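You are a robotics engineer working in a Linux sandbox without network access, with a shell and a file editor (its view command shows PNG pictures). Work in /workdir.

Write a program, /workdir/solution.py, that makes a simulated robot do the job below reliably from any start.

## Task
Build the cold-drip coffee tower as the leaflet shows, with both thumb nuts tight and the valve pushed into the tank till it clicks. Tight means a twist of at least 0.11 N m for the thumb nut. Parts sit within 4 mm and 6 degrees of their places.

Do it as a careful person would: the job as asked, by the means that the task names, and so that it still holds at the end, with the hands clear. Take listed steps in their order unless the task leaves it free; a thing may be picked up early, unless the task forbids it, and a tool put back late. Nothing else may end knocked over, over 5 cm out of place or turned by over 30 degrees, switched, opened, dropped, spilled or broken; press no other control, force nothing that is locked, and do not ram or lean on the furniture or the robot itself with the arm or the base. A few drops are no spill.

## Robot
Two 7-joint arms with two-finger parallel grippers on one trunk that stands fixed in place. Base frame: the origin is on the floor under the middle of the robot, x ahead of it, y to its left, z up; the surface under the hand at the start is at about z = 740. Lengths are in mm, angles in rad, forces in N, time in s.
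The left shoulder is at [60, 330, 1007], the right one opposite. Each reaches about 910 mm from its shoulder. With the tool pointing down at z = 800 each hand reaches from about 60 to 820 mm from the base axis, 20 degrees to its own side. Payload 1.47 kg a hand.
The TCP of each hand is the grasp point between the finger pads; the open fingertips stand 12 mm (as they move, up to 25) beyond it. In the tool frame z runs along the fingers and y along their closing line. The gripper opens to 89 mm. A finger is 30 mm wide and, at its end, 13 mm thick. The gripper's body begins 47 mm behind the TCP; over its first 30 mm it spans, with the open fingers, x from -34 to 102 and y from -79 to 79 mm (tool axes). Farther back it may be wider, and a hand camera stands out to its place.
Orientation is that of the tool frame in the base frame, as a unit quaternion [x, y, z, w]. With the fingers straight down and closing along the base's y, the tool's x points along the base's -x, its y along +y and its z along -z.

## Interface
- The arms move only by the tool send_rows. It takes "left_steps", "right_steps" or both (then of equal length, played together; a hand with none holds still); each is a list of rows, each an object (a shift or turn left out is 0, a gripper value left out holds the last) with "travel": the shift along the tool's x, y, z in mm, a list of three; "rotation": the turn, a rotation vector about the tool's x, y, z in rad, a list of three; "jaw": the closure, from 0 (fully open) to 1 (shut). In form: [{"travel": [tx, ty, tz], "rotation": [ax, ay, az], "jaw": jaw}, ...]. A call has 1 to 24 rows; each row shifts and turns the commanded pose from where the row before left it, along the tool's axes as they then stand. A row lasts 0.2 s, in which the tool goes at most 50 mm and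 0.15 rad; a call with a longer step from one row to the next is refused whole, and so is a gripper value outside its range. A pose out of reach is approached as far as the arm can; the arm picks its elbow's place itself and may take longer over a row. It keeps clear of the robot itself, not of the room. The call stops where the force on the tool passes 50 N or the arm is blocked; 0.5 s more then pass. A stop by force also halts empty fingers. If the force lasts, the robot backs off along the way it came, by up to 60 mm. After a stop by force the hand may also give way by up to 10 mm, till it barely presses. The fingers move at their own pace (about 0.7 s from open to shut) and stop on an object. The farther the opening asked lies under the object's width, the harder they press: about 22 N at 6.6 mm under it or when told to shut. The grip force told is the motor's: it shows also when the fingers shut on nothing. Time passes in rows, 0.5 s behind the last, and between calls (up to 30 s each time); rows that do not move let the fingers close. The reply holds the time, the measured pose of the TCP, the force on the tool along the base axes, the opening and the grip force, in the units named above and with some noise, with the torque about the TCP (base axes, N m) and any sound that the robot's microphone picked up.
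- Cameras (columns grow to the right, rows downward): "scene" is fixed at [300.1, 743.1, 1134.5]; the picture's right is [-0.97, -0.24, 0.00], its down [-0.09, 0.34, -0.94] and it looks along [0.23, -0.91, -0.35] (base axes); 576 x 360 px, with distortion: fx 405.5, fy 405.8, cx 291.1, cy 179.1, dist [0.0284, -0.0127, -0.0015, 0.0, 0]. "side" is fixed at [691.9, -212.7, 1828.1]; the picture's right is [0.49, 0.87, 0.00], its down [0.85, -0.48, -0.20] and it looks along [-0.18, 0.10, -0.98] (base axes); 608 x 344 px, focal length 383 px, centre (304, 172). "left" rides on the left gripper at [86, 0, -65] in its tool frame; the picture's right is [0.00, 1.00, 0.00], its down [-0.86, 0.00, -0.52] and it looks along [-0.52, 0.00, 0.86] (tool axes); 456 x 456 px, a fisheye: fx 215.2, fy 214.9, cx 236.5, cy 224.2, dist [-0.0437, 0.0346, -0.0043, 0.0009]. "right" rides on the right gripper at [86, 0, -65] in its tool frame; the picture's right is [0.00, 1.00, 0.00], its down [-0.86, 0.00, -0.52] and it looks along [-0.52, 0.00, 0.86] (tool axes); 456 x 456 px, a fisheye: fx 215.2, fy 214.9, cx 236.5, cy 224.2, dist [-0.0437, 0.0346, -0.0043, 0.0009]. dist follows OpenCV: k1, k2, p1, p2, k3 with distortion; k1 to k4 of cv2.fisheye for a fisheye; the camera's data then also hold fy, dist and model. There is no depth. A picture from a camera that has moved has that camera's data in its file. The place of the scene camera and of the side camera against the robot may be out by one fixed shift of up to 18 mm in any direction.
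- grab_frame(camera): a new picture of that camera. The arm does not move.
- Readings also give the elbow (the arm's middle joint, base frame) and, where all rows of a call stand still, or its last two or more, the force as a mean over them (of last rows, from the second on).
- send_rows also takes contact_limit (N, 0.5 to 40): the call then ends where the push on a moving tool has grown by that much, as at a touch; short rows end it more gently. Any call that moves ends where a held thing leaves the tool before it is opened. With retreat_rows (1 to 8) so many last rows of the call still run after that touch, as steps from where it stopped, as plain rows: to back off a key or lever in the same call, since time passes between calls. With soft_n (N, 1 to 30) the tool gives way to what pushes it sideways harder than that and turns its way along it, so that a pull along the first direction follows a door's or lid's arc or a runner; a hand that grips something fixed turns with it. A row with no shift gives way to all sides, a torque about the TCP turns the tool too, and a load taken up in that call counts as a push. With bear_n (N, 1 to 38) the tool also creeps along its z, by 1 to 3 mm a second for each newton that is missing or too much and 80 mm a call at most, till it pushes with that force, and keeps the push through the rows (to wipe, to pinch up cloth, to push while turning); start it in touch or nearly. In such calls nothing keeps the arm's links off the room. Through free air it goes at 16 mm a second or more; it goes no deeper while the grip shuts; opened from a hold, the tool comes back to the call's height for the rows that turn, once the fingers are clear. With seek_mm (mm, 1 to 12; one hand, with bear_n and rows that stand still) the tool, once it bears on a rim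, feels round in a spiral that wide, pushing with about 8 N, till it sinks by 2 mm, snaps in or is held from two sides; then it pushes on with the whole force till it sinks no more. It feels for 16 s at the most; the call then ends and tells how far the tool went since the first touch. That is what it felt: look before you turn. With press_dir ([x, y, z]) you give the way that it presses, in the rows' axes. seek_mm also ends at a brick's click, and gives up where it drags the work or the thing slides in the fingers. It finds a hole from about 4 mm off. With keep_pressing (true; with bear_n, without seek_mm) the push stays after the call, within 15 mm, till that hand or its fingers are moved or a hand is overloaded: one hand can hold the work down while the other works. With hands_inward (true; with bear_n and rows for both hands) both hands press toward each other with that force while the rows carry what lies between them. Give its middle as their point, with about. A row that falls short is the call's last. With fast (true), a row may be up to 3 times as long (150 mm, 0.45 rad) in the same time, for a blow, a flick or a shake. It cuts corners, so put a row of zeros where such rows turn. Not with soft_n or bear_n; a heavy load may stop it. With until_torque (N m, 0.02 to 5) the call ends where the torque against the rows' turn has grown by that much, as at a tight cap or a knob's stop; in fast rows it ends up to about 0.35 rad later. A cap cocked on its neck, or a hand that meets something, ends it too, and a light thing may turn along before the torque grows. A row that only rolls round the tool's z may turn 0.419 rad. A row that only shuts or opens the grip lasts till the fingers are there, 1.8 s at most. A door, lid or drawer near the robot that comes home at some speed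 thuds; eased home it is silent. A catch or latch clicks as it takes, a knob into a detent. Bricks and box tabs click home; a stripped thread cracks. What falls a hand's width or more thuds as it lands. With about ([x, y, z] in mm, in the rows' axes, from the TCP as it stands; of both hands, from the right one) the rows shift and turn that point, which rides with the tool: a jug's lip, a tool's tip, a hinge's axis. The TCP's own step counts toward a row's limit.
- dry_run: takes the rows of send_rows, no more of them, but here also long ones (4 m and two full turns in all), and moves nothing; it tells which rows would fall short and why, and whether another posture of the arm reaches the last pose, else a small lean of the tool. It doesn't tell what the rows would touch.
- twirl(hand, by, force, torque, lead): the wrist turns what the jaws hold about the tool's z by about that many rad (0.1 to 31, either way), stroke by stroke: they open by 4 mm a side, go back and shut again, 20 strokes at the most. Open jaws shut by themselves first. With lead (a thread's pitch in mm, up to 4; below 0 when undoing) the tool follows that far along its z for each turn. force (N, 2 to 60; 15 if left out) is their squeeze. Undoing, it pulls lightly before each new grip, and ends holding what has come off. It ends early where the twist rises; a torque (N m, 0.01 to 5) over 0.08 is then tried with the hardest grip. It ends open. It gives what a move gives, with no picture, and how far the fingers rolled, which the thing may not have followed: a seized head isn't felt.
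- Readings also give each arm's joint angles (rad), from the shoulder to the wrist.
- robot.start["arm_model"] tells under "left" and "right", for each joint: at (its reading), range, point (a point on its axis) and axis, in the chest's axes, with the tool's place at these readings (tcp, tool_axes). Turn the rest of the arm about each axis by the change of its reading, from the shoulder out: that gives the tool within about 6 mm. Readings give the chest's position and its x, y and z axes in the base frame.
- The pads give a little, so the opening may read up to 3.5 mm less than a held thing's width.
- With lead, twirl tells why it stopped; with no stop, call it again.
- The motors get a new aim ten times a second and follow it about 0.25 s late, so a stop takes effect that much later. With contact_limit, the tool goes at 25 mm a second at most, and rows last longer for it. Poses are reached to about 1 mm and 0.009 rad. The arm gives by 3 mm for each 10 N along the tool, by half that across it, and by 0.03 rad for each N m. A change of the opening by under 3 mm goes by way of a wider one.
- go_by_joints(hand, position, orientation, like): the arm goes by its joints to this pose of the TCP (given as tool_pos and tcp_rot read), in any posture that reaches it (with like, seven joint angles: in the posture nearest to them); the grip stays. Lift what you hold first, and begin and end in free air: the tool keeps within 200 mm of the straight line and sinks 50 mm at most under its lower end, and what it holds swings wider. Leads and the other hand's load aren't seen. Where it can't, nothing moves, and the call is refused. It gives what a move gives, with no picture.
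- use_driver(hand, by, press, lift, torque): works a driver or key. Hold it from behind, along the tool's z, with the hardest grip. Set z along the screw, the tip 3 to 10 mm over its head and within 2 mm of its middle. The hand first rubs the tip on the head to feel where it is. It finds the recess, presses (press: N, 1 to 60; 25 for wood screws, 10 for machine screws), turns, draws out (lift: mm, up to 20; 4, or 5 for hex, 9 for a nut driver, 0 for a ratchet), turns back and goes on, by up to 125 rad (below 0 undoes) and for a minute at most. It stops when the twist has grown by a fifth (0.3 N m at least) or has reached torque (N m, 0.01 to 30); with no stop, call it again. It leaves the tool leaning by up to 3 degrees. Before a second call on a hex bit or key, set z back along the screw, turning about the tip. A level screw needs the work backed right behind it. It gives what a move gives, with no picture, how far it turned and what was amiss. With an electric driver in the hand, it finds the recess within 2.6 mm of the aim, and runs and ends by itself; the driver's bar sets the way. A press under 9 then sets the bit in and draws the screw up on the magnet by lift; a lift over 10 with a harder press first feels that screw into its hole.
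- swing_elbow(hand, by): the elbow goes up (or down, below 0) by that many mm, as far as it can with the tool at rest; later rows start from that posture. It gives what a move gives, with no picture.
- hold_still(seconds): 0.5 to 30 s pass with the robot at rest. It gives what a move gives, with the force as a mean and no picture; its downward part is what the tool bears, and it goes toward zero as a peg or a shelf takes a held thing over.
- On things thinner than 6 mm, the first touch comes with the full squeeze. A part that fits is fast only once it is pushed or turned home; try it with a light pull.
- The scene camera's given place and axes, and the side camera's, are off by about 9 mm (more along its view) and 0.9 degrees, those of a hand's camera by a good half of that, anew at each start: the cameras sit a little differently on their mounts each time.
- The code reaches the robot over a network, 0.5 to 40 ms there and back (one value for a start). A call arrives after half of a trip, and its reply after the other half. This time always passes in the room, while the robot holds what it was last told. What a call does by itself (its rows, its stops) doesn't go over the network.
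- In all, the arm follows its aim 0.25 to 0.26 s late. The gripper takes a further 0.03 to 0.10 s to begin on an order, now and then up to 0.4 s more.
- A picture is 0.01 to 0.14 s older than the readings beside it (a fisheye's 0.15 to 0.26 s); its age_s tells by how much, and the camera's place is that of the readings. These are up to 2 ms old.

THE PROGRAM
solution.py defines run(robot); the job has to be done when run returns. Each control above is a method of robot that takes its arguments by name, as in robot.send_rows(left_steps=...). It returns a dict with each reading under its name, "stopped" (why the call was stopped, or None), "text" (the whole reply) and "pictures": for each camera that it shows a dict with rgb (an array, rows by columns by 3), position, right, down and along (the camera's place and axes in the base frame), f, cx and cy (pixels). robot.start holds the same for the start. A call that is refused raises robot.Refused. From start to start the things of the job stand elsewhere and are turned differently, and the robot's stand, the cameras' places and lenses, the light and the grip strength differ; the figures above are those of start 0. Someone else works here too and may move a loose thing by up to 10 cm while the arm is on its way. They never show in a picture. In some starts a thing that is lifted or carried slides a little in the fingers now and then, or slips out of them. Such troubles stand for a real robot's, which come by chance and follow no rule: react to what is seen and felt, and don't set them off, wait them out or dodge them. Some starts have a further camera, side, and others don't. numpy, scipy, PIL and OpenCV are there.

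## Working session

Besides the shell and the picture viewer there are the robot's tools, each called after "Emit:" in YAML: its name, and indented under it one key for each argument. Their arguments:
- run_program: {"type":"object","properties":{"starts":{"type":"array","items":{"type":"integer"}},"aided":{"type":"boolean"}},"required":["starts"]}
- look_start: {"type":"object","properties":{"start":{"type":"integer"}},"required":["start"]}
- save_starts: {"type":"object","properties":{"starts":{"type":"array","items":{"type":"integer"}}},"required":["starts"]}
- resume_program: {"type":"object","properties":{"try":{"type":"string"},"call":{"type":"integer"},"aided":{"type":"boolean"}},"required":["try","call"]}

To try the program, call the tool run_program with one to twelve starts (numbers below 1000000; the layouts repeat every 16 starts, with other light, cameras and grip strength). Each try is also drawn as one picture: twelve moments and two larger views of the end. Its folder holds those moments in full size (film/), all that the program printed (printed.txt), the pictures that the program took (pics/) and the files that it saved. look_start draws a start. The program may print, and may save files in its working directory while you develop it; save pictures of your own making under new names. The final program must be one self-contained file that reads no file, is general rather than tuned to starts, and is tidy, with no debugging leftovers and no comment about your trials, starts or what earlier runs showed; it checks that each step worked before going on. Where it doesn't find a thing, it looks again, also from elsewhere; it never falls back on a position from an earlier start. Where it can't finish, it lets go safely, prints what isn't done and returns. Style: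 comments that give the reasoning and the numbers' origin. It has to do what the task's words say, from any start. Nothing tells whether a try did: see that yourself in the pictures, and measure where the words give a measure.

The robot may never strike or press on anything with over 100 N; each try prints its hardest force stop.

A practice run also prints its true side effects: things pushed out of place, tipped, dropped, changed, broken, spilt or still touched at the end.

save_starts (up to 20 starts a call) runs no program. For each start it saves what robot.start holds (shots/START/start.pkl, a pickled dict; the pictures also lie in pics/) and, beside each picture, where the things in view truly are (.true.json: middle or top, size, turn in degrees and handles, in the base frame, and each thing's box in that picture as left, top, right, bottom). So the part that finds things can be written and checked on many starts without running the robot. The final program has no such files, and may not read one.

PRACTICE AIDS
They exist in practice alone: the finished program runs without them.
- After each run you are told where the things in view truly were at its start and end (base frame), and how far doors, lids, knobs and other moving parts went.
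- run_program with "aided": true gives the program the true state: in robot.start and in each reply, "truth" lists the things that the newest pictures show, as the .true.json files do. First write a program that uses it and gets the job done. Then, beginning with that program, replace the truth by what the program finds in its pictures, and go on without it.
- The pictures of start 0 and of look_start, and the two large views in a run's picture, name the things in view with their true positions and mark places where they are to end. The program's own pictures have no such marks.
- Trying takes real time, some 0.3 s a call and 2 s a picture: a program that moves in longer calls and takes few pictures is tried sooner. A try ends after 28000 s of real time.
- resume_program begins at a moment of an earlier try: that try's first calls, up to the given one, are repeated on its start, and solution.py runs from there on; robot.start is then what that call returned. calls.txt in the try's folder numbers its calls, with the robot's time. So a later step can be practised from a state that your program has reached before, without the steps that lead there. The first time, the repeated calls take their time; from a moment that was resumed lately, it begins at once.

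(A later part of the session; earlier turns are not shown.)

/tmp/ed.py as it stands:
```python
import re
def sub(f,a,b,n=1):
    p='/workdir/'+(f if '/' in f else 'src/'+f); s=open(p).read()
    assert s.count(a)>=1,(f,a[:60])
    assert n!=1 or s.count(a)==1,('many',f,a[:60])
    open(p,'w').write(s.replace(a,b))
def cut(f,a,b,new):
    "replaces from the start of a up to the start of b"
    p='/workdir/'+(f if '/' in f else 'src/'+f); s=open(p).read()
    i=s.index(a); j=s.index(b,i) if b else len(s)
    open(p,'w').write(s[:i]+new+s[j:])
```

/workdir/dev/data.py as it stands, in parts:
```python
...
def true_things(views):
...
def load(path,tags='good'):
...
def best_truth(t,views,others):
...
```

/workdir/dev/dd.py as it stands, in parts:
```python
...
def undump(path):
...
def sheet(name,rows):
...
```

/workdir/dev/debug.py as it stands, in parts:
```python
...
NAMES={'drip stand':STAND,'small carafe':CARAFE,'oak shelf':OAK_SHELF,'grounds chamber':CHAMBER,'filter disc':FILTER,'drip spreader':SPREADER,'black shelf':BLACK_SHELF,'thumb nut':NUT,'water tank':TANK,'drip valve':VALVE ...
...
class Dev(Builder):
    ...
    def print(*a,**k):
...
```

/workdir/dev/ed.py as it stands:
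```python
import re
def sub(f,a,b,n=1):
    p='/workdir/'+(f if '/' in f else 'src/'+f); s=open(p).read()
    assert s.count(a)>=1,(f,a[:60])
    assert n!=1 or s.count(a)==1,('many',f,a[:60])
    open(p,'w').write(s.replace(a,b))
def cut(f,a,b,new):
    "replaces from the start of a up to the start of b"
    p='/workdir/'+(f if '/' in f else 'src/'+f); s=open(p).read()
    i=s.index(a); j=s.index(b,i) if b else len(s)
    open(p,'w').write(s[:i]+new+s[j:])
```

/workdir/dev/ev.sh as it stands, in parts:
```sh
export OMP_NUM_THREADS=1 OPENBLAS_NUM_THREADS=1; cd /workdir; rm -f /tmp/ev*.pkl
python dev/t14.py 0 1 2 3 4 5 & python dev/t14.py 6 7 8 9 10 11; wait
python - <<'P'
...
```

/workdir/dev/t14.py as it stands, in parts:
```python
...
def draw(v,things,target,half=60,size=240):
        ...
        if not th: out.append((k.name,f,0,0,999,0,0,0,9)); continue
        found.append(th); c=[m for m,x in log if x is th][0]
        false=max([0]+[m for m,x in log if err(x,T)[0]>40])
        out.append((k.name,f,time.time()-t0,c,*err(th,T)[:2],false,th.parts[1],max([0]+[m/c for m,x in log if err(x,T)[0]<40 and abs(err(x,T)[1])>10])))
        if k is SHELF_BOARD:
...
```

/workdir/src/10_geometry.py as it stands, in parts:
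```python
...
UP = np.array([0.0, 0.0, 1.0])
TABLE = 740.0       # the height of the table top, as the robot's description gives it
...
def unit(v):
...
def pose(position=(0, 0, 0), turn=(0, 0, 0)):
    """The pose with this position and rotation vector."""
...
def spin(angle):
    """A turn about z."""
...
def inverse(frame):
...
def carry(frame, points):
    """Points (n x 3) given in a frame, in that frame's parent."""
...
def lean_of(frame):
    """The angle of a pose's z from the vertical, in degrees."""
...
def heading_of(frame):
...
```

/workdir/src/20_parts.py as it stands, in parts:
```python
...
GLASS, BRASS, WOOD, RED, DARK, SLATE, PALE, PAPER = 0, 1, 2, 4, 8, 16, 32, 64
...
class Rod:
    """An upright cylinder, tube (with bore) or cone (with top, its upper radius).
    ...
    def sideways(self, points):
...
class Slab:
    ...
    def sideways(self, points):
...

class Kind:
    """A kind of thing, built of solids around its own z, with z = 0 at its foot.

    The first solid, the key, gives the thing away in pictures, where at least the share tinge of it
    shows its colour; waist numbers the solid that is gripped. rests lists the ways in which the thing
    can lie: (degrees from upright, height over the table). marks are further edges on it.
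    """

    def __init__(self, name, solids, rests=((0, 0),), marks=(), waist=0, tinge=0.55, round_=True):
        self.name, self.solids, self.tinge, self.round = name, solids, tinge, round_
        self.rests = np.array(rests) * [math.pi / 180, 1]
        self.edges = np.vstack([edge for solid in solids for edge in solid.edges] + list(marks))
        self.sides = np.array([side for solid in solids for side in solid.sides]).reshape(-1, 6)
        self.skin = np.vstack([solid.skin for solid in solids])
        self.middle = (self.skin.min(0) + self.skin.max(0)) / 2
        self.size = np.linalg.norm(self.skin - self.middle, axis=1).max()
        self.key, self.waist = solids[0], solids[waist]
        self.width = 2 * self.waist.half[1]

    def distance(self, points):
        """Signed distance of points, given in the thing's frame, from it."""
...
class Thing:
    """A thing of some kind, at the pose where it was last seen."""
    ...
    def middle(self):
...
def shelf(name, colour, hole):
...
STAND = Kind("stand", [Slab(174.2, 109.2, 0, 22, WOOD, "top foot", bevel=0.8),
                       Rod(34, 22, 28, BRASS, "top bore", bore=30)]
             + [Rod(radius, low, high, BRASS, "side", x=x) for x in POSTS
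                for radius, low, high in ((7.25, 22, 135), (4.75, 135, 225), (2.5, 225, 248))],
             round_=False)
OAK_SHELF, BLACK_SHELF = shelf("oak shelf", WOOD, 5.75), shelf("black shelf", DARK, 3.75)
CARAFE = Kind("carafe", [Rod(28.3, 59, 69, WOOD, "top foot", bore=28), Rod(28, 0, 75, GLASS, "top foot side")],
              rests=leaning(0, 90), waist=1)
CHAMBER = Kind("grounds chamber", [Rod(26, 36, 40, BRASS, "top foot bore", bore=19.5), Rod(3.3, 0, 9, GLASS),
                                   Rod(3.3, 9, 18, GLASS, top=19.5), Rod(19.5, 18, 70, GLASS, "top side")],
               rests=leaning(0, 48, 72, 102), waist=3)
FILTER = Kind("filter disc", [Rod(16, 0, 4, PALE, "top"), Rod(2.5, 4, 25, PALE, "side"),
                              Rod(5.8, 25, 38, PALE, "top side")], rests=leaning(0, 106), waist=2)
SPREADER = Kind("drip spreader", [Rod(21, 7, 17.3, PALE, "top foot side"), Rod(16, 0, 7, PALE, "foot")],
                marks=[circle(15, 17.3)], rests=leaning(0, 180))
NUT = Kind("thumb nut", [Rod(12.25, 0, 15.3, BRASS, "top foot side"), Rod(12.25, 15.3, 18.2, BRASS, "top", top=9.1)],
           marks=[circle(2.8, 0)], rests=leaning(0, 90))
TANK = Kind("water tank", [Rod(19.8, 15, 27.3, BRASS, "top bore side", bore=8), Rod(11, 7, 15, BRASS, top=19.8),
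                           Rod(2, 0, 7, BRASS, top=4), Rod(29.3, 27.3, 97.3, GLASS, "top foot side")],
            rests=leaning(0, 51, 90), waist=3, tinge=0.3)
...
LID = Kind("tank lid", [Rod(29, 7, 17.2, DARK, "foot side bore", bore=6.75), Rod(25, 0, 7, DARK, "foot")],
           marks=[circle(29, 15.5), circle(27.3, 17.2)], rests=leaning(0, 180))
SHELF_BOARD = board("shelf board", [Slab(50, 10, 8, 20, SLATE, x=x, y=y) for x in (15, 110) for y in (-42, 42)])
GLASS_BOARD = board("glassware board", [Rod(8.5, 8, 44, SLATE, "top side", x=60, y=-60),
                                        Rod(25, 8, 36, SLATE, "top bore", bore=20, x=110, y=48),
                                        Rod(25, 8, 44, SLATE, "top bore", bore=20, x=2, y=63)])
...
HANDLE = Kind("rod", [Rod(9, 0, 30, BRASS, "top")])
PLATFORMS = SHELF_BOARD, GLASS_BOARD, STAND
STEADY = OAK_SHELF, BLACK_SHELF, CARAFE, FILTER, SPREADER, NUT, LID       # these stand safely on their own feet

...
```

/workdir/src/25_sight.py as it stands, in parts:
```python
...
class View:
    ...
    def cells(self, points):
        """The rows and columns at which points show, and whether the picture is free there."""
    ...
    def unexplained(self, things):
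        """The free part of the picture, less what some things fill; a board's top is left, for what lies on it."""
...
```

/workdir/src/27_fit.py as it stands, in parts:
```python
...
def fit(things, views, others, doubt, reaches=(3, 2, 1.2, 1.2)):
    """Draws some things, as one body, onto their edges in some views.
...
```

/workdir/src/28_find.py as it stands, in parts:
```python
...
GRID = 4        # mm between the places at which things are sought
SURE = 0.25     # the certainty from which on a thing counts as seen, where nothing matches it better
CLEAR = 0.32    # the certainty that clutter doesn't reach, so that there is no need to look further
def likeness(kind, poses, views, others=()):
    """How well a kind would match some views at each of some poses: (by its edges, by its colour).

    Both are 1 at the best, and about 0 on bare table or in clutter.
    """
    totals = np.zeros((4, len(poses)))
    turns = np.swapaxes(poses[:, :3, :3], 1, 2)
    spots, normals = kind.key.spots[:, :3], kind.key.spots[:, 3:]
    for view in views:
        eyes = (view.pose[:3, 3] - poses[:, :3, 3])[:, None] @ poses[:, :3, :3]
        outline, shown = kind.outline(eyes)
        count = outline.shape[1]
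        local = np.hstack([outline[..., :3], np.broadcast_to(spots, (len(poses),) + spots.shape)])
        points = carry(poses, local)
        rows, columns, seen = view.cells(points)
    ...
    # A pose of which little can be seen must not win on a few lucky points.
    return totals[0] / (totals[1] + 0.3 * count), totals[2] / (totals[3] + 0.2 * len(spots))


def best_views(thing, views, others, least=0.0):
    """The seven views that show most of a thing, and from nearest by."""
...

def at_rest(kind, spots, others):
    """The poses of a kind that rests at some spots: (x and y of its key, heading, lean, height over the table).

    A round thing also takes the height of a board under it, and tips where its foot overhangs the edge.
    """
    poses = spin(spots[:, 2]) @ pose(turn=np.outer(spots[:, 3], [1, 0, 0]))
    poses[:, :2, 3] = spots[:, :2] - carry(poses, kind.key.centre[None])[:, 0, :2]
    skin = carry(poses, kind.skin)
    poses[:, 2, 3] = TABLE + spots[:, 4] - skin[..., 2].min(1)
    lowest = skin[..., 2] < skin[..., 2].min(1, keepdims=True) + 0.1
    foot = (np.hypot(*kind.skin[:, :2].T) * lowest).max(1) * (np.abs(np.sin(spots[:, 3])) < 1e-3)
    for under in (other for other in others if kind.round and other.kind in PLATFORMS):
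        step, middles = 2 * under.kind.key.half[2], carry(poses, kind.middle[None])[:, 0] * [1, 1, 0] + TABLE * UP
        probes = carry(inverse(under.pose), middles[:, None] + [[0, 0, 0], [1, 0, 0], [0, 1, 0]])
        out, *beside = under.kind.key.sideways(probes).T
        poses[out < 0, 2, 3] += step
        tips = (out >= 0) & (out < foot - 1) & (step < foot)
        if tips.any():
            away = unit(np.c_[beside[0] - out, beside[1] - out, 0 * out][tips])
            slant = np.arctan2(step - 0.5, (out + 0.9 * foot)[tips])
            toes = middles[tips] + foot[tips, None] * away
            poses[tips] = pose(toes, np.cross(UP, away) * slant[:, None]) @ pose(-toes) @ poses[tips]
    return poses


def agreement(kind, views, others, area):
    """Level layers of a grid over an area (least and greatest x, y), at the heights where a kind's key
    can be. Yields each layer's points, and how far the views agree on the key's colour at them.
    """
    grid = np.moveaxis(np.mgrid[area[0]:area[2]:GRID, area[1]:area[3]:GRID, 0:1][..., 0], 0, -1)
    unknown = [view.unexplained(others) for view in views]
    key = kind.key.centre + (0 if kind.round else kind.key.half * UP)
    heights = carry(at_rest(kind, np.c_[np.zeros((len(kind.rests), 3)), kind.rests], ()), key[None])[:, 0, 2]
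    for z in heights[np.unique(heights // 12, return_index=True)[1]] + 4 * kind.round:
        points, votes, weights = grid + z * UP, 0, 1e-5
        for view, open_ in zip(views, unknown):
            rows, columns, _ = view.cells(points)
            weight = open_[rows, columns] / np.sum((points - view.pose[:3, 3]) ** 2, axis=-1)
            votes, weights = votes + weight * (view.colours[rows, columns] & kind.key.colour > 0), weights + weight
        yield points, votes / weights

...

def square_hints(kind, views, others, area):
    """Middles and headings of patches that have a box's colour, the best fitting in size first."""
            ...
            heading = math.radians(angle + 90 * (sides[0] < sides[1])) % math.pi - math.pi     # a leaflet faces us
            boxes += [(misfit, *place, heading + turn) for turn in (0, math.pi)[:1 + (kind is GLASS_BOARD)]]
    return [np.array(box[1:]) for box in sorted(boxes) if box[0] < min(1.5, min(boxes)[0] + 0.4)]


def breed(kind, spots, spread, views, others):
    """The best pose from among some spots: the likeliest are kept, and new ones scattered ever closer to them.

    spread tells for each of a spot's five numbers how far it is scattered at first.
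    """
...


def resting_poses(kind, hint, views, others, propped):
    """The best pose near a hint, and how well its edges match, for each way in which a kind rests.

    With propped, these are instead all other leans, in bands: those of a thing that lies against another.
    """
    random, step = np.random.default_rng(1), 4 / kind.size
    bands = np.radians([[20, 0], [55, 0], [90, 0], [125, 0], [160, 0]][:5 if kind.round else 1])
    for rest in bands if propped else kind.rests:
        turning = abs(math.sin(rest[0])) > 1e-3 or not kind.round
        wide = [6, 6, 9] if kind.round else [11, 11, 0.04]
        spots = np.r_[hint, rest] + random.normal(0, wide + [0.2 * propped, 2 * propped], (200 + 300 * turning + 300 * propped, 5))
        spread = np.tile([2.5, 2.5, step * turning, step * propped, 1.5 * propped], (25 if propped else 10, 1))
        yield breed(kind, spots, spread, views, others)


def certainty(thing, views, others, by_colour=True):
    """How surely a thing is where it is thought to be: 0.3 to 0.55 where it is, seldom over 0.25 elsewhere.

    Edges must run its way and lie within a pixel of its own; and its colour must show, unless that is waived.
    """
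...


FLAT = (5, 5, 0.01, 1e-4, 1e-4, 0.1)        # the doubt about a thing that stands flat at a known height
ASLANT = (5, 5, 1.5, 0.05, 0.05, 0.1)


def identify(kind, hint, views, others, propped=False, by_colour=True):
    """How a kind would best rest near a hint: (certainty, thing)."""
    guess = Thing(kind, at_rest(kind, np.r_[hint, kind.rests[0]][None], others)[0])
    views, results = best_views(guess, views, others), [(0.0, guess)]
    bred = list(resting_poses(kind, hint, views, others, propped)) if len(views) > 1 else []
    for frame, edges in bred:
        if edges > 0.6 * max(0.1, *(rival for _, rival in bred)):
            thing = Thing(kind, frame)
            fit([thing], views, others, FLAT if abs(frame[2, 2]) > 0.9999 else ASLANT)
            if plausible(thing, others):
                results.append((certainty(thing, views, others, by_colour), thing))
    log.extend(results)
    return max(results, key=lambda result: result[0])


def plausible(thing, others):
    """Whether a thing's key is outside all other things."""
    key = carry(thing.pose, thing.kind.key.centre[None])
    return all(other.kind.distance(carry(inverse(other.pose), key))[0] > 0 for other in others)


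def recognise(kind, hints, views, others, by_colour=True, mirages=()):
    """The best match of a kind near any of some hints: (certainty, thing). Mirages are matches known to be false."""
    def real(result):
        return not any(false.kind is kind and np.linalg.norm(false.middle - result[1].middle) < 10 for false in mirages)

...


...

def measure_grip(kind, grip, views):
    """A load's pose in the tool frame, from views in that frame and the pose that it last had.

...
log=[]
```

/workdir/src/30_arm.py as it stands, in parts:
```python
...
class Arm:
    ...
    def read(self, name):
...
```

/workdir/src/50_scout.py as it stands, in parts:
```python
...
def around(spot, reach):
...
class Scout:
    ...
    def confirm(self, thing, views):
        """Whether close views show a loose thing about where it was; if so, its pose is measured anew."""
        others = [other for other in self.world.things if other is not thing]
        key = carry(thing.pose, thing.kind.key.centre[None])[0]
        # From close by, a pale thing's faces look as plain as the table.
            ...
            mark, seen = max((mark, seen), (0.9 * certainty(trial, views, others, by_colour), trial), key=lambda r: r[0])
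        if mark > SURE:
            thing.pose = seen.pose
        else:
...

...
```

View /workdir/view/a.png

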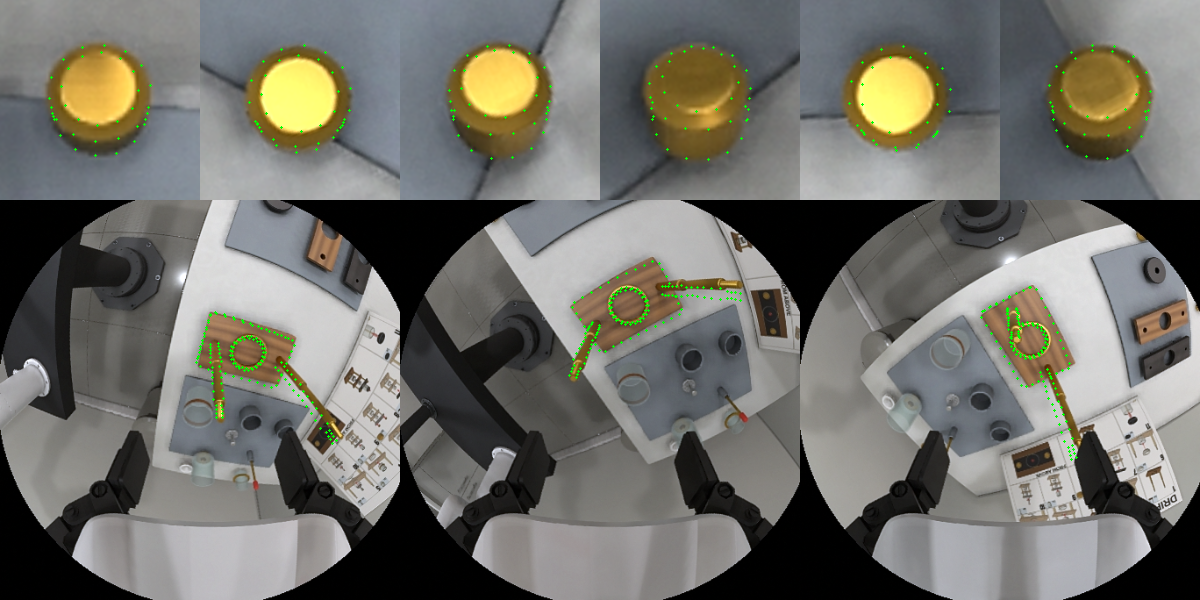

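```bash
cd /workdir; export OMP_NUM_THREADS=1 OPENBLAS_NUM_THREADS=1; python - <<'E'
exec(open('/workdir/dev/ed.py').read())
sub('20_parts.py','''Rod(26, 36, 40, BRASS, "top foot bore", bore=19.5), Rod(3.3, 0, 9, GLASS),
                                   Rod(3.3, 9, 18, GLASS, top=19.5), Rod(19.5, 18, 70, GLASS, "top side")],''',
'''Rod(26, 36, 40, BRASS, "top foot bore", bore=20), Rod(3.3, 0, 9, GLASS),
                                   Rod(3.3, 9, 18, GLASS, top=20), Rod(20.1, 18, 70, GLASS, "top side")],''')
sub('20_parts.py','''PLATFORMS = SHELF_BOARD, GLASS_BOARD, STAND
STEADY = OAK_SHELF, BLACK_SHELF, CARAFE, FILTER, SPREADER, NUT, LID ''','''PLATFORMS, SHELVES = (SHELF_BOARD, GLASS_BOARD, STAND), (OAK_SHELF, BLACK_SHELF)
STEADY = *SHELVES, CARAFE, FILTER, SPREADER, NUT, LID ''')
cut('28_find.py','def at_rest(','def square_hints(','''def at_rest(kind, spots, others):
    """The poses of a kind that rests at some spots: (x and y of its key, heading, height over the table,
    lean about its x, lean about its y).

    A round thing that is down at the table takes the height of a board under it, and tips where its foot
    overhangs the edge.
    """
    poses = spin(spots[:, 2]) @ pose(turn=np.c_[spots[:, 4:], 0 * spots[:, 0]])
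    poses[:, :2, 3] = spots[:, :2] - carry(poses, kind.key.centre[None])[:, 0, :2]
    skin = carry(poses, kind.skin)
    poses[:, 2, 3] = TABLE + spots[:, 3] - skin[..., 2].min(1)
    lowest = skin[..., 2] < skin[..., 2].min(1, keepdims=True) + 0.1
    foot = (np.hypot(*kind.skin[:, :2].T) * lowest).max(1) * (np.abs(np.sin(spots[:, 4])) < 1e-3)
    for under in (other for other in others if kind.round and other.kind in PLATFORMS and spots[:, 3].mean() < 8):
        step, middles = 2 * under.kind.key.half[2], carry(poses, kind.middle[None])[:, 0] * [1, 1, 0] + TABLE * UP
        probes = carry(inverse(under.pose), middles[:, None] + [[0, 0, 0], [1, 0, 0], [0, 1, 0]])
        out, *beside = under.kind.key.sideways(probes).T
        poses[out < 0, 2, 3] += step
        tips = (out >= 0) & (out < foot - 1) & (step < foot)
        if tips.any():
            away = unit(np.c_[beside[0] - out, beside[1] - out, 0 * out][tips])
            slant = np.arctan2(step - 0.5, (out + 0.9 * foot)[tips])
            toes = middles[tips] + foot[tips, None] * away
            poses[tips] = pose(toes, np.cross(UP, away) * slant[:, None]) @ pose(-toes) @ poses[tips]
    return poses


def agreement(kind, views, others, area, floor=0.0):
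    """Level layers of a grid over an area (least and greatest x, y), at the heights where a kind's key
    can be over some floor. Yields each layer's points, and how far the views agree on the key's colour at them.
    """
    grid = np.moveaxis(np.mgrid[area[0]:area[2]:GRID, area[1]:area[3]:GRID, 0:1][..., 0], 0, -1)
    unknown = [view.unexplained(others) for view in views]
    key = kind.key.centre + (0 if kind.round else kind.key.half * UP)
    heights = carry(at_rest(kind, kind.rests, ()), key[None])[:, 0, 2] + floor
    for z in heights[np.unique(heights // 12, return_index=True)[1]] + 4 * kind.round * (not floor):
        points = grid + z * UP
        votes, weights = np.zeros(grid.shape[:2]), 1e-5
        for view, open_ in zip(views, unknown):
            rows, columns, _ = view.cells(points)
            weight = open_[rows, columns] / np.sum((points - view.pose[:3, 3]) ** 2, axis=-1)
            votes, weights = votes + weight * (view.colours[rows, columns] & kind.key.colour > 0), weights + weight
        yield points, votes / weights


def round_hints(kind, views, others, area, floor=0.0):
    """Spots of the colour of a round kind's key, the strongest first."""
    spots, hints = [], []
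    for points, share in agreement(kind, views, others, area, floor):
        share = cv2.GaussianBlur(share ** 2, None, 0.75 * kind.key.half[0] / GRID)
        peaks = (share == cv2.dilate(share, np.ones((7, 7)))) & (share > 5e-4)
        spots += zip(share[peaks], points[peaks, :2])
    spots.sort(key=lambda spot: -spot[0])
    for strength, place in spots:
        if strength > 0.15 * spots[0][0] and all(np.linalg.norm(place - hint[:2]) > 9 for hint in hints):
            hints.append(np.r_[place, 0, floor, 0, 0])
    return hints


''')
sub('28_find.py','''boxes += [(misfit, *place, heading + turn) for turn''','''boxes += [(misfit, *place, heading + turn, 0, 0, 0) for turn''')
sub('28_find.py','''spread tells for each of a spot's five numbers''','''spread tells for each of a spot's numbers''')
cut('28_find.py','def resting_poses(','def certainty(','''def resting_poses(kind, hint, views, others, propped):
    """The best pose near a hint, and how well its edges match, for each way in which a kind rests.

    With propped, these are instead other leans, in bands: those of a thing that lies against another.
    """
    random, step = np.random.default_rng(1), 4 / kind.size
    bands = resting(*[(lean, 0) for lean in (20, 55, 90, 125, 160)] if kind.round else [(12, 14), (-12, 14)])
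    # How far a spot's numbers may be from the hint, and how finely they are varied; the last three if propped.
    wide = np.array([6, 6, 9, 2, 0.2, 0] if kind.round else [11, 11, 0.04, 8, 0.15, 0.12])
    fine = np.array([2.5, 2.5, step, 1.5, step, 0] if kind.round else [2.5, 2.5, step, 2.5, 3 * step, step])
    for rest in bands if propped else kind.rests:
        turning = abs(math.sin(rest[4])) > 1e-3 or not kind.round
        free = np.array([1, 1, turning] + [propped] * 3)
        spots = hint + rest + random.normal(0, wide * np.maximum(free, [0, 0, 1, 0, 0, 0]),
                                            (200 + 300 * turning + 300 * propped, 6))
        yield breed(kind, spots, np.tile(fine * free, (25 if propped else 10, 1)), views, others)


''')
cut('28_find.py','FLAT = (','def plausible(','''FLAT = (5, 5, 0.01, 1e-4, 1e-4, 0.1)        # the doubt about a thing that stands flat at a known height
ASLANT = (5, 5, 1.5, 0.05, 0.05, 0.1)


def appraise(kind, frame, views, others, by_colour):
    """Fits a kind to its edges from some pose on: (certainty, thing)."""
    thing = Thing(kind, frame)
    fit([thing], views, others, FLAT if abs(frame[2, 2]) > 0.9999 else ASLANT)
    # Upside down, a thing has much the same outline, and it seldom lies so.
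    odds = plausible(thing, others) * (0.8 if thing.pose[2, 2] < -0.7 else 1.0)
    return odds * certainty(thing, views, others, by_colour), thing


def likeliest(results):
    return max(results, key=lambda result: result[0], default=(0.0, None))


def identify(kind, hint, views, others, by_colour, propped=False):
    """How a kind would best rest near a hint: (certainty, thing)."""
    guess = Thing(kind, at_rest(kind, hint + kind.rests[:1], others)[0])
    views = best_views(guess, views, others)
    bred = list(resting_poses(kind, hint, views, others, propped)) if len(views) > 1 else []
    results = [appraise(kind, frame, views, others, by_colour) for frame, edges in bred
               if edges > 0.6 * max(0.1, *(rival for _, rival in bred))]
    log.extend(results)
    return likeliest([(0.0, guess)] + results)


''')
cut('28_find.py','def recognise(','def measure_grip(','''def recognise(kind, hints, views, others, by_colour=True, known=()):
    """Matches of a kind near some hints, added to those known: each a (certainty, thing)."""
    results = [identify(kind, hint, views, others, by_colour) for hint in hints]
    # A shelf that is 15 degrees aslant still matches fairly well as a flat one.
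    if likeliest([*results, *known])[0] < CLEAR + 0.08 * (kind in SHELVES):
        # A propped pose has more freedom to match by chance, and so counts for less.
        for i in np.argsort([-mark for mark, _ in results], kind="stable")[:2]:
            mark, thing = identify(kind, hints[i], views, others, by_colour, propped=True)
            results.append((0.85 * mark, thing))
    return [*results, *known]


def find(kind, views, others, area, least=SURE, mirages=()):
    """The best match of a kind in an area that none of the other things explains; None if none is good.

    Mirages are matches known to be false.
    """
    hints = (round_hints if kind.round else square_hints)(kind, views, others, area)[:8]
    mark, thing = likeliest((mark, thing) for mark, thing in recognise(kind, hints, views, others) if not any(
        false.kind is kind and np.linalg.norm(false.middle - thing.middle) < 10 for false in mirages))
    return thing if mark > least else None


def find_on(shelf, kind, views, others):
    """A round thing that has fallen on a shelf, or None."""
    corners = carry(shelf.pose, shelf.kind.skin)
    low, high = corners.min(0), corners.max(0)
    hints = round_hints(kind, views, [other for other in others if other is not shelf], (*low[:2], *high[:2]), high[2] - TABLE)
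    mark, thing = likeliest(recognise(kind, hints[:3], views, others))
    return thing if mark > CLEAR else None


def find_close(thing, views, others):
    """The best match for a thing about where it was: (certainty, thing)."""
    kind = thing.kind
    # From close by, a pale thing's faces look as plain as the table.
    by_colour = kind.key.colour != PALE
    # Its old pose has already matched other views, and counts for a little more.
    mark, old = appraise(kind, thing.pose, views, others, by_colour)
    hint = np.r_[carry(thing.pose, kind.key.centre[None])[0, :2], heading_of(thing.pose), 0, 0, 0]
    return likeliest(recognise(kind, [hint], views, others, by_colour, [(1.08 * mark, old)]))


''')
sub('20_parts.py','''        self.rests = np.array(rests) * [math.pi / 180, 1]
''','''        self.rests = resting(*rests)
''')
sub('20_parts.py','''class Kind:
''','''def resting(*ways):
    """Ways to lie, each (degrees from upright, height over the table), as the spots that at_rest takes."""
    return np.array([(0, 0, 0, height, math.radians(lean), 0) for lean, height in ways])


class Kind:
''')
sub('20_parts.py','''    can lie: (degrees from upright, height over the table). marks are further edges on it.''','''    can lie. marks are further edges on it.''')
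cut('50_scout.py','        others = [other for other in self.world.things if other is not thing]\n        key = carry','        if mark > SURE:\n            thing.pose','''        mark, seen = find_close(thing, views, [other for other in self.world.things if other is not thing])
''')
E
cat > dev/g6.py <<'E'
exec(open("/workdir/dev/g1.py").read().rsplit("if __name__",1)[0])
def terr(th,views):
    c=[t for v in views for t in v.truth if NAMES.get(t['name']) is th.kind]
    if not c: return None,0
    t=min(c,key=lambda t:np.linalg.norm(th.middle-t['centre'])); return th.middle-t['centre'],t['tilt']
if __name__=='__main__':
  R={}; n={}
  for f in sorted(f for p in sys.argv[1:] for f in glob.glob('/workdir/runs/%s/d*_confirm.pkl'%p)):
    d=pickle.load(open(f,'rb')); key=f[:-17],d['things'][d['i']][0]; n[key]=n.get(key,0)+1
    if n[key]>6: continue
    d,views,things=undump(f); th=things[d['i']]; e0,_=terr(th,views)
    if e0 is None: continue
    log.clear(); t0=time.time(); m,s=find_close(th,views,[t for t in things if t is not th]); e,tilt=terr(s,views); e=np.linalg.norm(e); a=abs(lean_of(s.pose)-tilt)
    there=np.linalg.norm(e0)<12
    if there and (e>1.8 or a>3 or m<.28) or not there and m>.2: print(f[14:33],th.kind.name,'there' if there else 'gone','m %.2f e %.1f tilt %.0f/%d'%(m,e,lean_of(s.pose),tilt),[(round(float(m),2),round(lean_of(x.pose))) for m,x in log])
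    if there: R.setdefault(th.kind.name,[]).append((m,e,a,time.time()-t0))
  for k,r in R.items(): r=np.array(r); print('%-16s'%k,len(r),'m %.2f-%.2f e %.1f/%.1f t %.1f'%(r[:,0].min(),r[:,0].max(),r[:,1].mean(),r[:,1].max(),r[:,3].mean()))
E
(python dev/g6.py '021_start1*' > /tmp/a.txt 2>&1 &  python dev/g6.py '021_start2*' '020*' > /tmp/b.txt 2>&1; wait); cat /tmp/a.txt /tmp/b.txt
```

```text
021_start16/d027_co thumb nut there m 0.37 e 3.4 tilt 89/0 [(0.35, 0), (0.37, 89)]
021_start16/d029_co thumb nut there m 0.38 e 2.1 tilt 89/90 [(0.27, 0), (0.36, 90)]
021_start16/d030_co thumb nut there m 0.53 e 1.8 tilt 89/90 [(0.23, 0), (0.5, 90)]
021_start16/d035_co thumb nut there m 0.35 e 1.1 tilt 91/0 [(0.22, 0), (0.35, 91)]
021_start16/d037_co thumb nut there m 0.33 e 1.4 tilt 90/0 [(0.12, 0), (0.33, 90)]
021_start19/d039_co thumb nut there m 0.12 e 4.5 tilt 4/0 []
carafe           3 m 0.40-0.47 e 0.7/1.1 t 0.5
oak shelf        3 m 0.43-0.46 e 0.7/1.0 t 0.7
grounds chamber  2 m 0.47-0.52 e 0.5/0.7 t 0.9
filter disc      2 m 0.35-0.42 e 0.5/0.7 t 0.4
drip spreader    3 m 0.48-0.50 e 0.9/0.9 t 0.4
black shelf      2 m 0.39-0.41 e 1.0/1.2 t 0.9
thumb nut        10 m 0.12-0.56 e 1.7/4.5 t 0.4
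021_start23/d003_co stand gone m 0.31 e 3.1 tilt 0/0 [(0.31, 0), (0.33, 4), (0.26, 6)]
021_start23/d006_co stand gone m 0.35 e 0.5 tilt 0/0 [(0.35, 0)]
021_start23/d067_co drip valve there m 0.36 e 4.6 tilt 0/4 [(0.36, 0)]
021_start23/d068_co drip valve there m 0.39 e 4.3 tilt 0/4 [(0.36, 0)]
021_start26/d010_co grounds chamber there m 0.44 e 2.6 tilt 72/72 [(0.23, 50), (0.4, 72), (0.27, 104)]
021_start26/d054_co drip valve there m 0.26 e 10.5 tilt 71/85 [(0.25, 71), (0.31, 71)]
021_start26/d055_co drip valve gone m 0.30 e 12.9 tilt 70/85 [(0.0, 44), (0.32, 72)]
021_start26/d059_co drip valve gone m 0.29 e 10.5 tilt 73/85 [(0.1, 89), (0.34, 73), (0.23, 76)]
021_start26/d060_co drip valve there m 0.26 e 12.6 tilt 74/85 [(0.0, 36), (0.3, 73), (0.26, 73)]
carafe           6 m 0.41-0.49 e 0.8/1.0 t 0.4
oak shelf        6 m 0.41-0.46 e 1.1/1.4 t 0.6
grounds chamber  4 m 0.44-0.50 e 1.2/2.6 t 0.7
filter disc      7 m 0.30-0.50 e 0.6/0.9 t 0.5
drip spreader    10 m 0.43-0.52 e 1.1/1.6 t 0.4
stand            1 m 0.38-0.38 e 0.4/0.4 t 0.8
black shelf      2 m 0.46-0.46 e 1.0/1.2 t 0.6
thumb nut        5 m 0.34-0.48 e 1.0/1.5 t 0.3
water tank       3 m 0.45-0.45 e 1.0/1.1 t 0.7
drip valve       6 m 0.26-0.47 e 5.5/12.6 t 0.8
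```

```bash
cd /workdir; export OMP_NUM_THREADS=1 OPENBLAS_NUM_THREADS=1; python - <<'E'
exec(open('/workdir/dev/ed.py').read())
sub('20_parts.py','''        self.width = 2 * self.waist.half[1]
''','''        self.width = 2 * self.waist.half[1]
        self.spots = np.vstack([solid.spots for solid in solids[:None if round_ else 1] if solid.colour == self.key.colour])
''')
sub('28_find.py','''    spots, normals = kind.key.spots[:, :3], kind.key.spots[:, 3:]''','''    spots, normals = kind.spots[:, :3], kind.spots[:, 3:]''')
sub('28_find.py','''totals[2] / (totals[3] + 0.2 * len(spots))''','''totals[2] / (totals[3] + 5)''')
sub('28_find.py','''def appraise(kind, frame, views, others, by_colour):
    """Fits a kind to its edges from some pose on: (certainty, thing)."""
    thing = Thing(kind, frame)
    fit([thing], views, others, FLAT if abs(frame[2, 2]) > 0.9999 else ASLANT)
''','''def appraise(kind, frame, views, others, by_colour, doubt=None):
    """Fits a kind to its edges from some pose on: (certainty, thing)."""
    thing = Thing(kind, frame)
    fit([thing], views, others, doubt or (FLAT if abs(frame[2, 2]) > 0.9999 else ASLANT))
''')
sub('28_find.py','''    # Its old pose has already matched other views, and counts for a little more.
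    mark, old = appraise(kind, thing.pose, views, others, by_colour)
''','''    # Its old pose has already matched other views, and counts for a little more; a new lean counts for less.
    known = [(odds * mark, old) for odds, doubt in ((1.08, None), (0.88, ASLANT))
             for mark, old in [appraise(kind, thing.pose, views, others, by_colour, doubt)]]
''')
sub('28_find.py','''[(1.08 * mark, old)]))''','''known))''')
E
(python dev/g6.py '021_start1*' > /tmp/a.txt 2>&1 &  python dev/g6.py '021_start2*' '020*' > /tmp/b.txt 2>&1; wait); cat /tmp/a.txt /tmp/b.txt
cat > dev/g7.py <<'E'
exec(open("/workdir/dev/g6.py").read().rsplit("if __name__",1)[0])
for f in sorted(f for p in sys.argv[1:] for f in glob.glob('/workdir/runs/%s_again.pkl'%p)):
    d,views,things=undump(f); old=[Thing(NAMES[n],p) for n,p in d['old']]; th=old.pop(d['i']); log.clear(); t0=time.time()
    s=find(th.kind,views,old,around(th.middle,190),SURE)
    print(f[14:33],th.kind.name,len(views),s and (terr(s,views),round(lean_of(s.pose))),[(round(float(m),2),round(lean_of(x.pose))) for m,x in log if m>.15],'%.0fs'%(time.time()-t0))
E
python dev/g7.py '021_start18/*'
```

```text
021_start16/d029_co thumb nut there m 0.39 e 2.1 tilt 89/90 [(0.3, 0), (0.36, 90)]
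021_start16/d030_co thumb nut there m 0.53 e 1.8 tilt 89/90 [(0.39, 0), (0.5, 90)]
021_start19/d002_co carafe there m 0.23 e 0.6 tilt 12/12 [(0.2, 12), (0.2, 12), (0.05, 50), (0.0, 174)]
021_start19/d039_co thumb nut there m 0.23 e 4.5 tilt 4/0 []
carafe           3 m 0.23-0.36 e 0.7/1.1 t 1.2
oak shelf        3 m 0.43-0.46 e 0.7/1.0 t 0.5
grounds chamber  2 m 0.47-0.52 e 0.5/0.7 t 0.8
filter disc      2 m 0.35-0.42 e 0.5/0.7 t 0.4
drip spreader    3 m 0.48-0.50 e 0.9/0.9 t 0.5
black shelf      2 m 0.39-0.41 e 1.0/1.2 t 0.9
thumb nut        10 m 0.23-0.56 e 1.3/4.5 t 0.4
021_start23/d003_co stand gone m 0.31 e 3.1 tilt 0/0 [(0.31, 0), (0.33, 4), (0.31, 2)]
021_start23/d006_co stand gone m 0.35 e 0.5 tilt 0/0 [(0.35, 0)]
021_start23/d015_co carafe there m 0.24 e 1.0 tilt 0/0 [(0.22, 0), (0.21, 0), (0.0, 180)]
021_start23/d067_co drip valve there m 0.36 e 4.6 tilt 0/4 [(0.36, 0)]
021_start23/d068_co drip valve there m 0.39 e 4.3 tilt 0/4 [(0.36, 0)]
021_start26/d010_co grounds chamber there m 0.43 e 2.6 tilt 72/72 [(0.21, 49), (0.39, 72), (0.26, 104)]
021_start26/d054_co drip valve there m 0.26 e 11.4 tilt 72/85 [(0.24, 70), (0.3, 72)]
021_start26/d055_co drip valve gone m 0.30 e 12.9 tilt 70/85 [(0.0, 44), (0.32, 72)]
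021_start26/d059_co drip valve gone m 0.25 e 12.3 tilt 70/85 [(0.11, 89), (0.23, 79), (0.24, 77), (0.09, 152)]
021_start26/d060_co drip valve there m 0.26 e 12.6 tilt 74/85 [(0.0, 36), (0.3, 73), (0.26, 73), (0.14, 159)]
carafe           6 m 0.24-0.35 e 0.8/1.0 t 1.3
oak shelf        6 m 0.41-0.46 e 1.1/1.4 t 0.6
grounds chamber  4 m 0.43-0.50 e 1.2/2.6 t 0.8
filter disc      7 m 0.30-0.50 e 0.6/0.9 t 0.6
drip spreader    10 m 0.43-0.52 e 1.1/1.6 t 0.4
stand            1 m 0.38-0.38 e 0.4/0.4 t 0.8
black shelf      2 m 0.46-0.46 e 1.0/1.2 t 0.8
thumb nut        5 m 0.44-0.49 e 1.0/1.5 t 0.5
water tank       3 m 0.45-0.45 e 1.0/1.1 t 1.0
drip valve       6 m 0.26-0.47 e 5.6/12.6 t 1.1
021_start18/d007_ag oak shelf 5 ((array([ 0.14, -0.71,  0.38]), 13), 15) [(0.34, 0), (0.28, 0), (0.33, 0), (0.28, 0), (0.49, 15), (0.48, 14), (0.48, 14), (0.48, 14)] 4s
021_start18/d008_ag oak shelf 6 ((array([ 0.26, -0.58, -0.39]), 13), 14) [(0.34, 0), (0.27, 0), (0.34, 0), (0.27, 0), (0.47, 14), (0.47, 13), (0.48, 14), (0.47, 13)] 4s
021_start18/d009_ag oak shelf 6 ((array([ 0.25, -0.63,  0.12]), 13), 14) [(0.35, 0), (0.26, 0), (0.35, 0), (0.27, 0), (0.49, 15), (0.48, 13), (0.44, 21), (0.49, 14)] 4s
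021_start18/d010_ag oak shelf 6 ((array([ 0.49, -0.66, -0.01]), 13), 16) [(0.34, 0), (0.25, 0), (0.34, 0), (0.47, 16), (0.36, 14), (0.46, 13), (0.46, 13)] 4s
```

```bash
cd /workdir; export OMP_NUM_THREADS=1 OPENBLAS_NUM_THREADS=1; python - <<'E'
exec(open('/workdir/dev/ed.py').read())
sub('28_find.py','''totals[2] / (totals[3] + 5)''','''totals[2] / (totals[3] + 0.2 * len(spots))''')
sub('dev/t14.py','''c=[m for m,x in log if x is th][0]''','''c=[m for m,x in log if x is th][0]; col=likeness(k,th.pose[None],best_views(th,views,found),found[:-1])[1][0]''')
sub('dev/t14.py','th.parts[1]','col')
E
time bash dev/ev.sh
```

```text
glassware board 12 t 2.8 c 0.36-0.38 d 1.1/2.0 a 1 false 0.29 col 0.82 rival 0.68
shelf board     12 t 0.9 c 0.49-0.55 d 0.8/1.6 a 1 false 0.00 col 0.84 rival 0.00
stand           12 t 1.2 c 0.41-0.52 d 0.6/1.3 a 1 false 0.00 col 0.94 rival 0.00
oak shelf       12 t 3.7 c 0.46-0.52 d 0.8/1.6 a 1 false 0.00 col 0.97 rival 0.00
black shelf     12 t 3.8 c 0.43-0.51 d 0.9/1.7 a 0 false 0.00 col 0.83 rival 0.00
leaflet         12 t 0.6 c 0.38-0.51 d 1.6/2.4 a 1 false 0.00 col 0.90 rival 0.00
scrap tray      12 t 0.5 c 0.37-0.42 d 1.2/2.7 a 0 false 0.00 col 0.95 rival 0.00
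drip valve      12 t 1.0 c 0.38-0.51 d 0.6/0.9 a 0 false 0.00 col 0.92 rival 0.00
thumb nut       21 t 2.3 c 0.39-0.54 d 0.9/1.8 a 1 false 0.19 col 0.85 rival 0.88 BAD(19 c0.31 d5 a-90) BAD(21 c0.36 d1 a67) BAD(25 c0.00 d999 a0)
grounds chamber 12 t 2.6 c 0.34-0.49 d 0.8/1.4 a 0 false 0.10 col 0.65 rival 0.76
carafe          12 t 1.6 c 0.35-0.43 d 0.9/1.7 a 2 false 0.00 col 0.52 rival 0.74
water tank      11 t 2.9 c 0.27-0.47 d 0.9/1.3 a 0 false 0.22 col 0.21 rival 0.56 BAD(22 c0.00 d999 a0)
tank lid        12 t 4.5 c 0.45-0.50 d 1.0/1.5 a 1 false 0.30 col 0.74 rival 0.71
drip spreader   12 t 4.3 c 0.42-0.49 d 1.2/1.9 a 3 false 0.35 col 0.51 rival 0.65
filter disc     12 t 5.6 c 0.28-0.47 d 0.6/1.0 a 0 false 0.28 col 0.73 rival 0.86
real	4m27.144s
user	8m36.184s
sys	0m2.414s
```

```bash
cd /workdir; export OMP_NUM_THREADS=1 OPENBLAS_NUM_THREADS=1; cat > dev/g3.py <<'E'
exec(open("/workdir/dev/g6.py").read().rsplit("if __name__",1)[0])
rows=[]
for s,k in (('19',NUT),('21',NUT),('25',NUT),('22',TANK)):
    f=[f for f in SURVEYS if f.split('/')[3][-2:]==s][-1]; f=[g for g in SURVEYS[:12] if g.split('/')[3][-2:]==s][0]; cams,views=load(f); T=true_things(views)
    large=[t for t in T if not t.kind.round]
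    for t in large:
        if t.kind in (GLASS_BOARD,SHELF_BOARD):
            x=find(t.kind,[v for v in views if v.tag=='high'],[],(240,-720,1000,720)); t.pose=x.pose
    for t in T:
        if t.kind is k:
            th,vs=best_truth(t,views,large); m,x=appraise(k,th.pose,vs,large,True); col=likeness(k,x.pose[None],vs,large)
            log.clear(); identify(k,np.r_[t.t['centre'][:2],0,0,0,0],views,large,True); H=round_hints(k,views,large,around(t.t['centre'],250))
            print(s,t.t['centre'],t.t['tilt'],'true %.2f'%m,np.round(col,2).ravel(),[(round(float(m),2),round(lean_of(x.pose))) for m,x in log],[round(np.linalg.norm(h[:2]-t.t['centre'][:2])) for h in H[:9]])
            rows.append([draw(v,[x],x.middle,k.size*1.3,160) for v in (vs*2)[:7]])
sheet('a',rows)
E
python dev/g3.py
```

```text
19 [509.0, 303.0, 753.0] 90 true 0.30 [0.11 0.85] [(0.3, 0), (0.3, 90)] [123, 3]
19 [399.0, 251.0, 757.0] 0 true 0.51 [0.32 0.89] [(0.52, 0)] [3, 121]
21 [576.0, 283.0, 757.0] 0 true 0.52 [0.33 0.89] [(0.5, 0)] [3, 146]
21 [455.0, 358.0, 753.0] 26 true 0.39 [0.21 0.9 ] [(0.35, 0), (0.37, 93)] [143, 3]
25 [428.0, 160.0, 757.0] 0 true 0.43 [0.23 0.89] [(0.42, 0), (0.34, 90)] [62, 3]
25 [485.0, 184.0, 757.0] 0 true 0.00 [0.3  0.89] [(0.0, 0)] [3, 60]
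22 [503.0, -494.0, 796.0] 0 true 0.16 [0.24 0.11] [(0.14, 0)] [138, 6]
```

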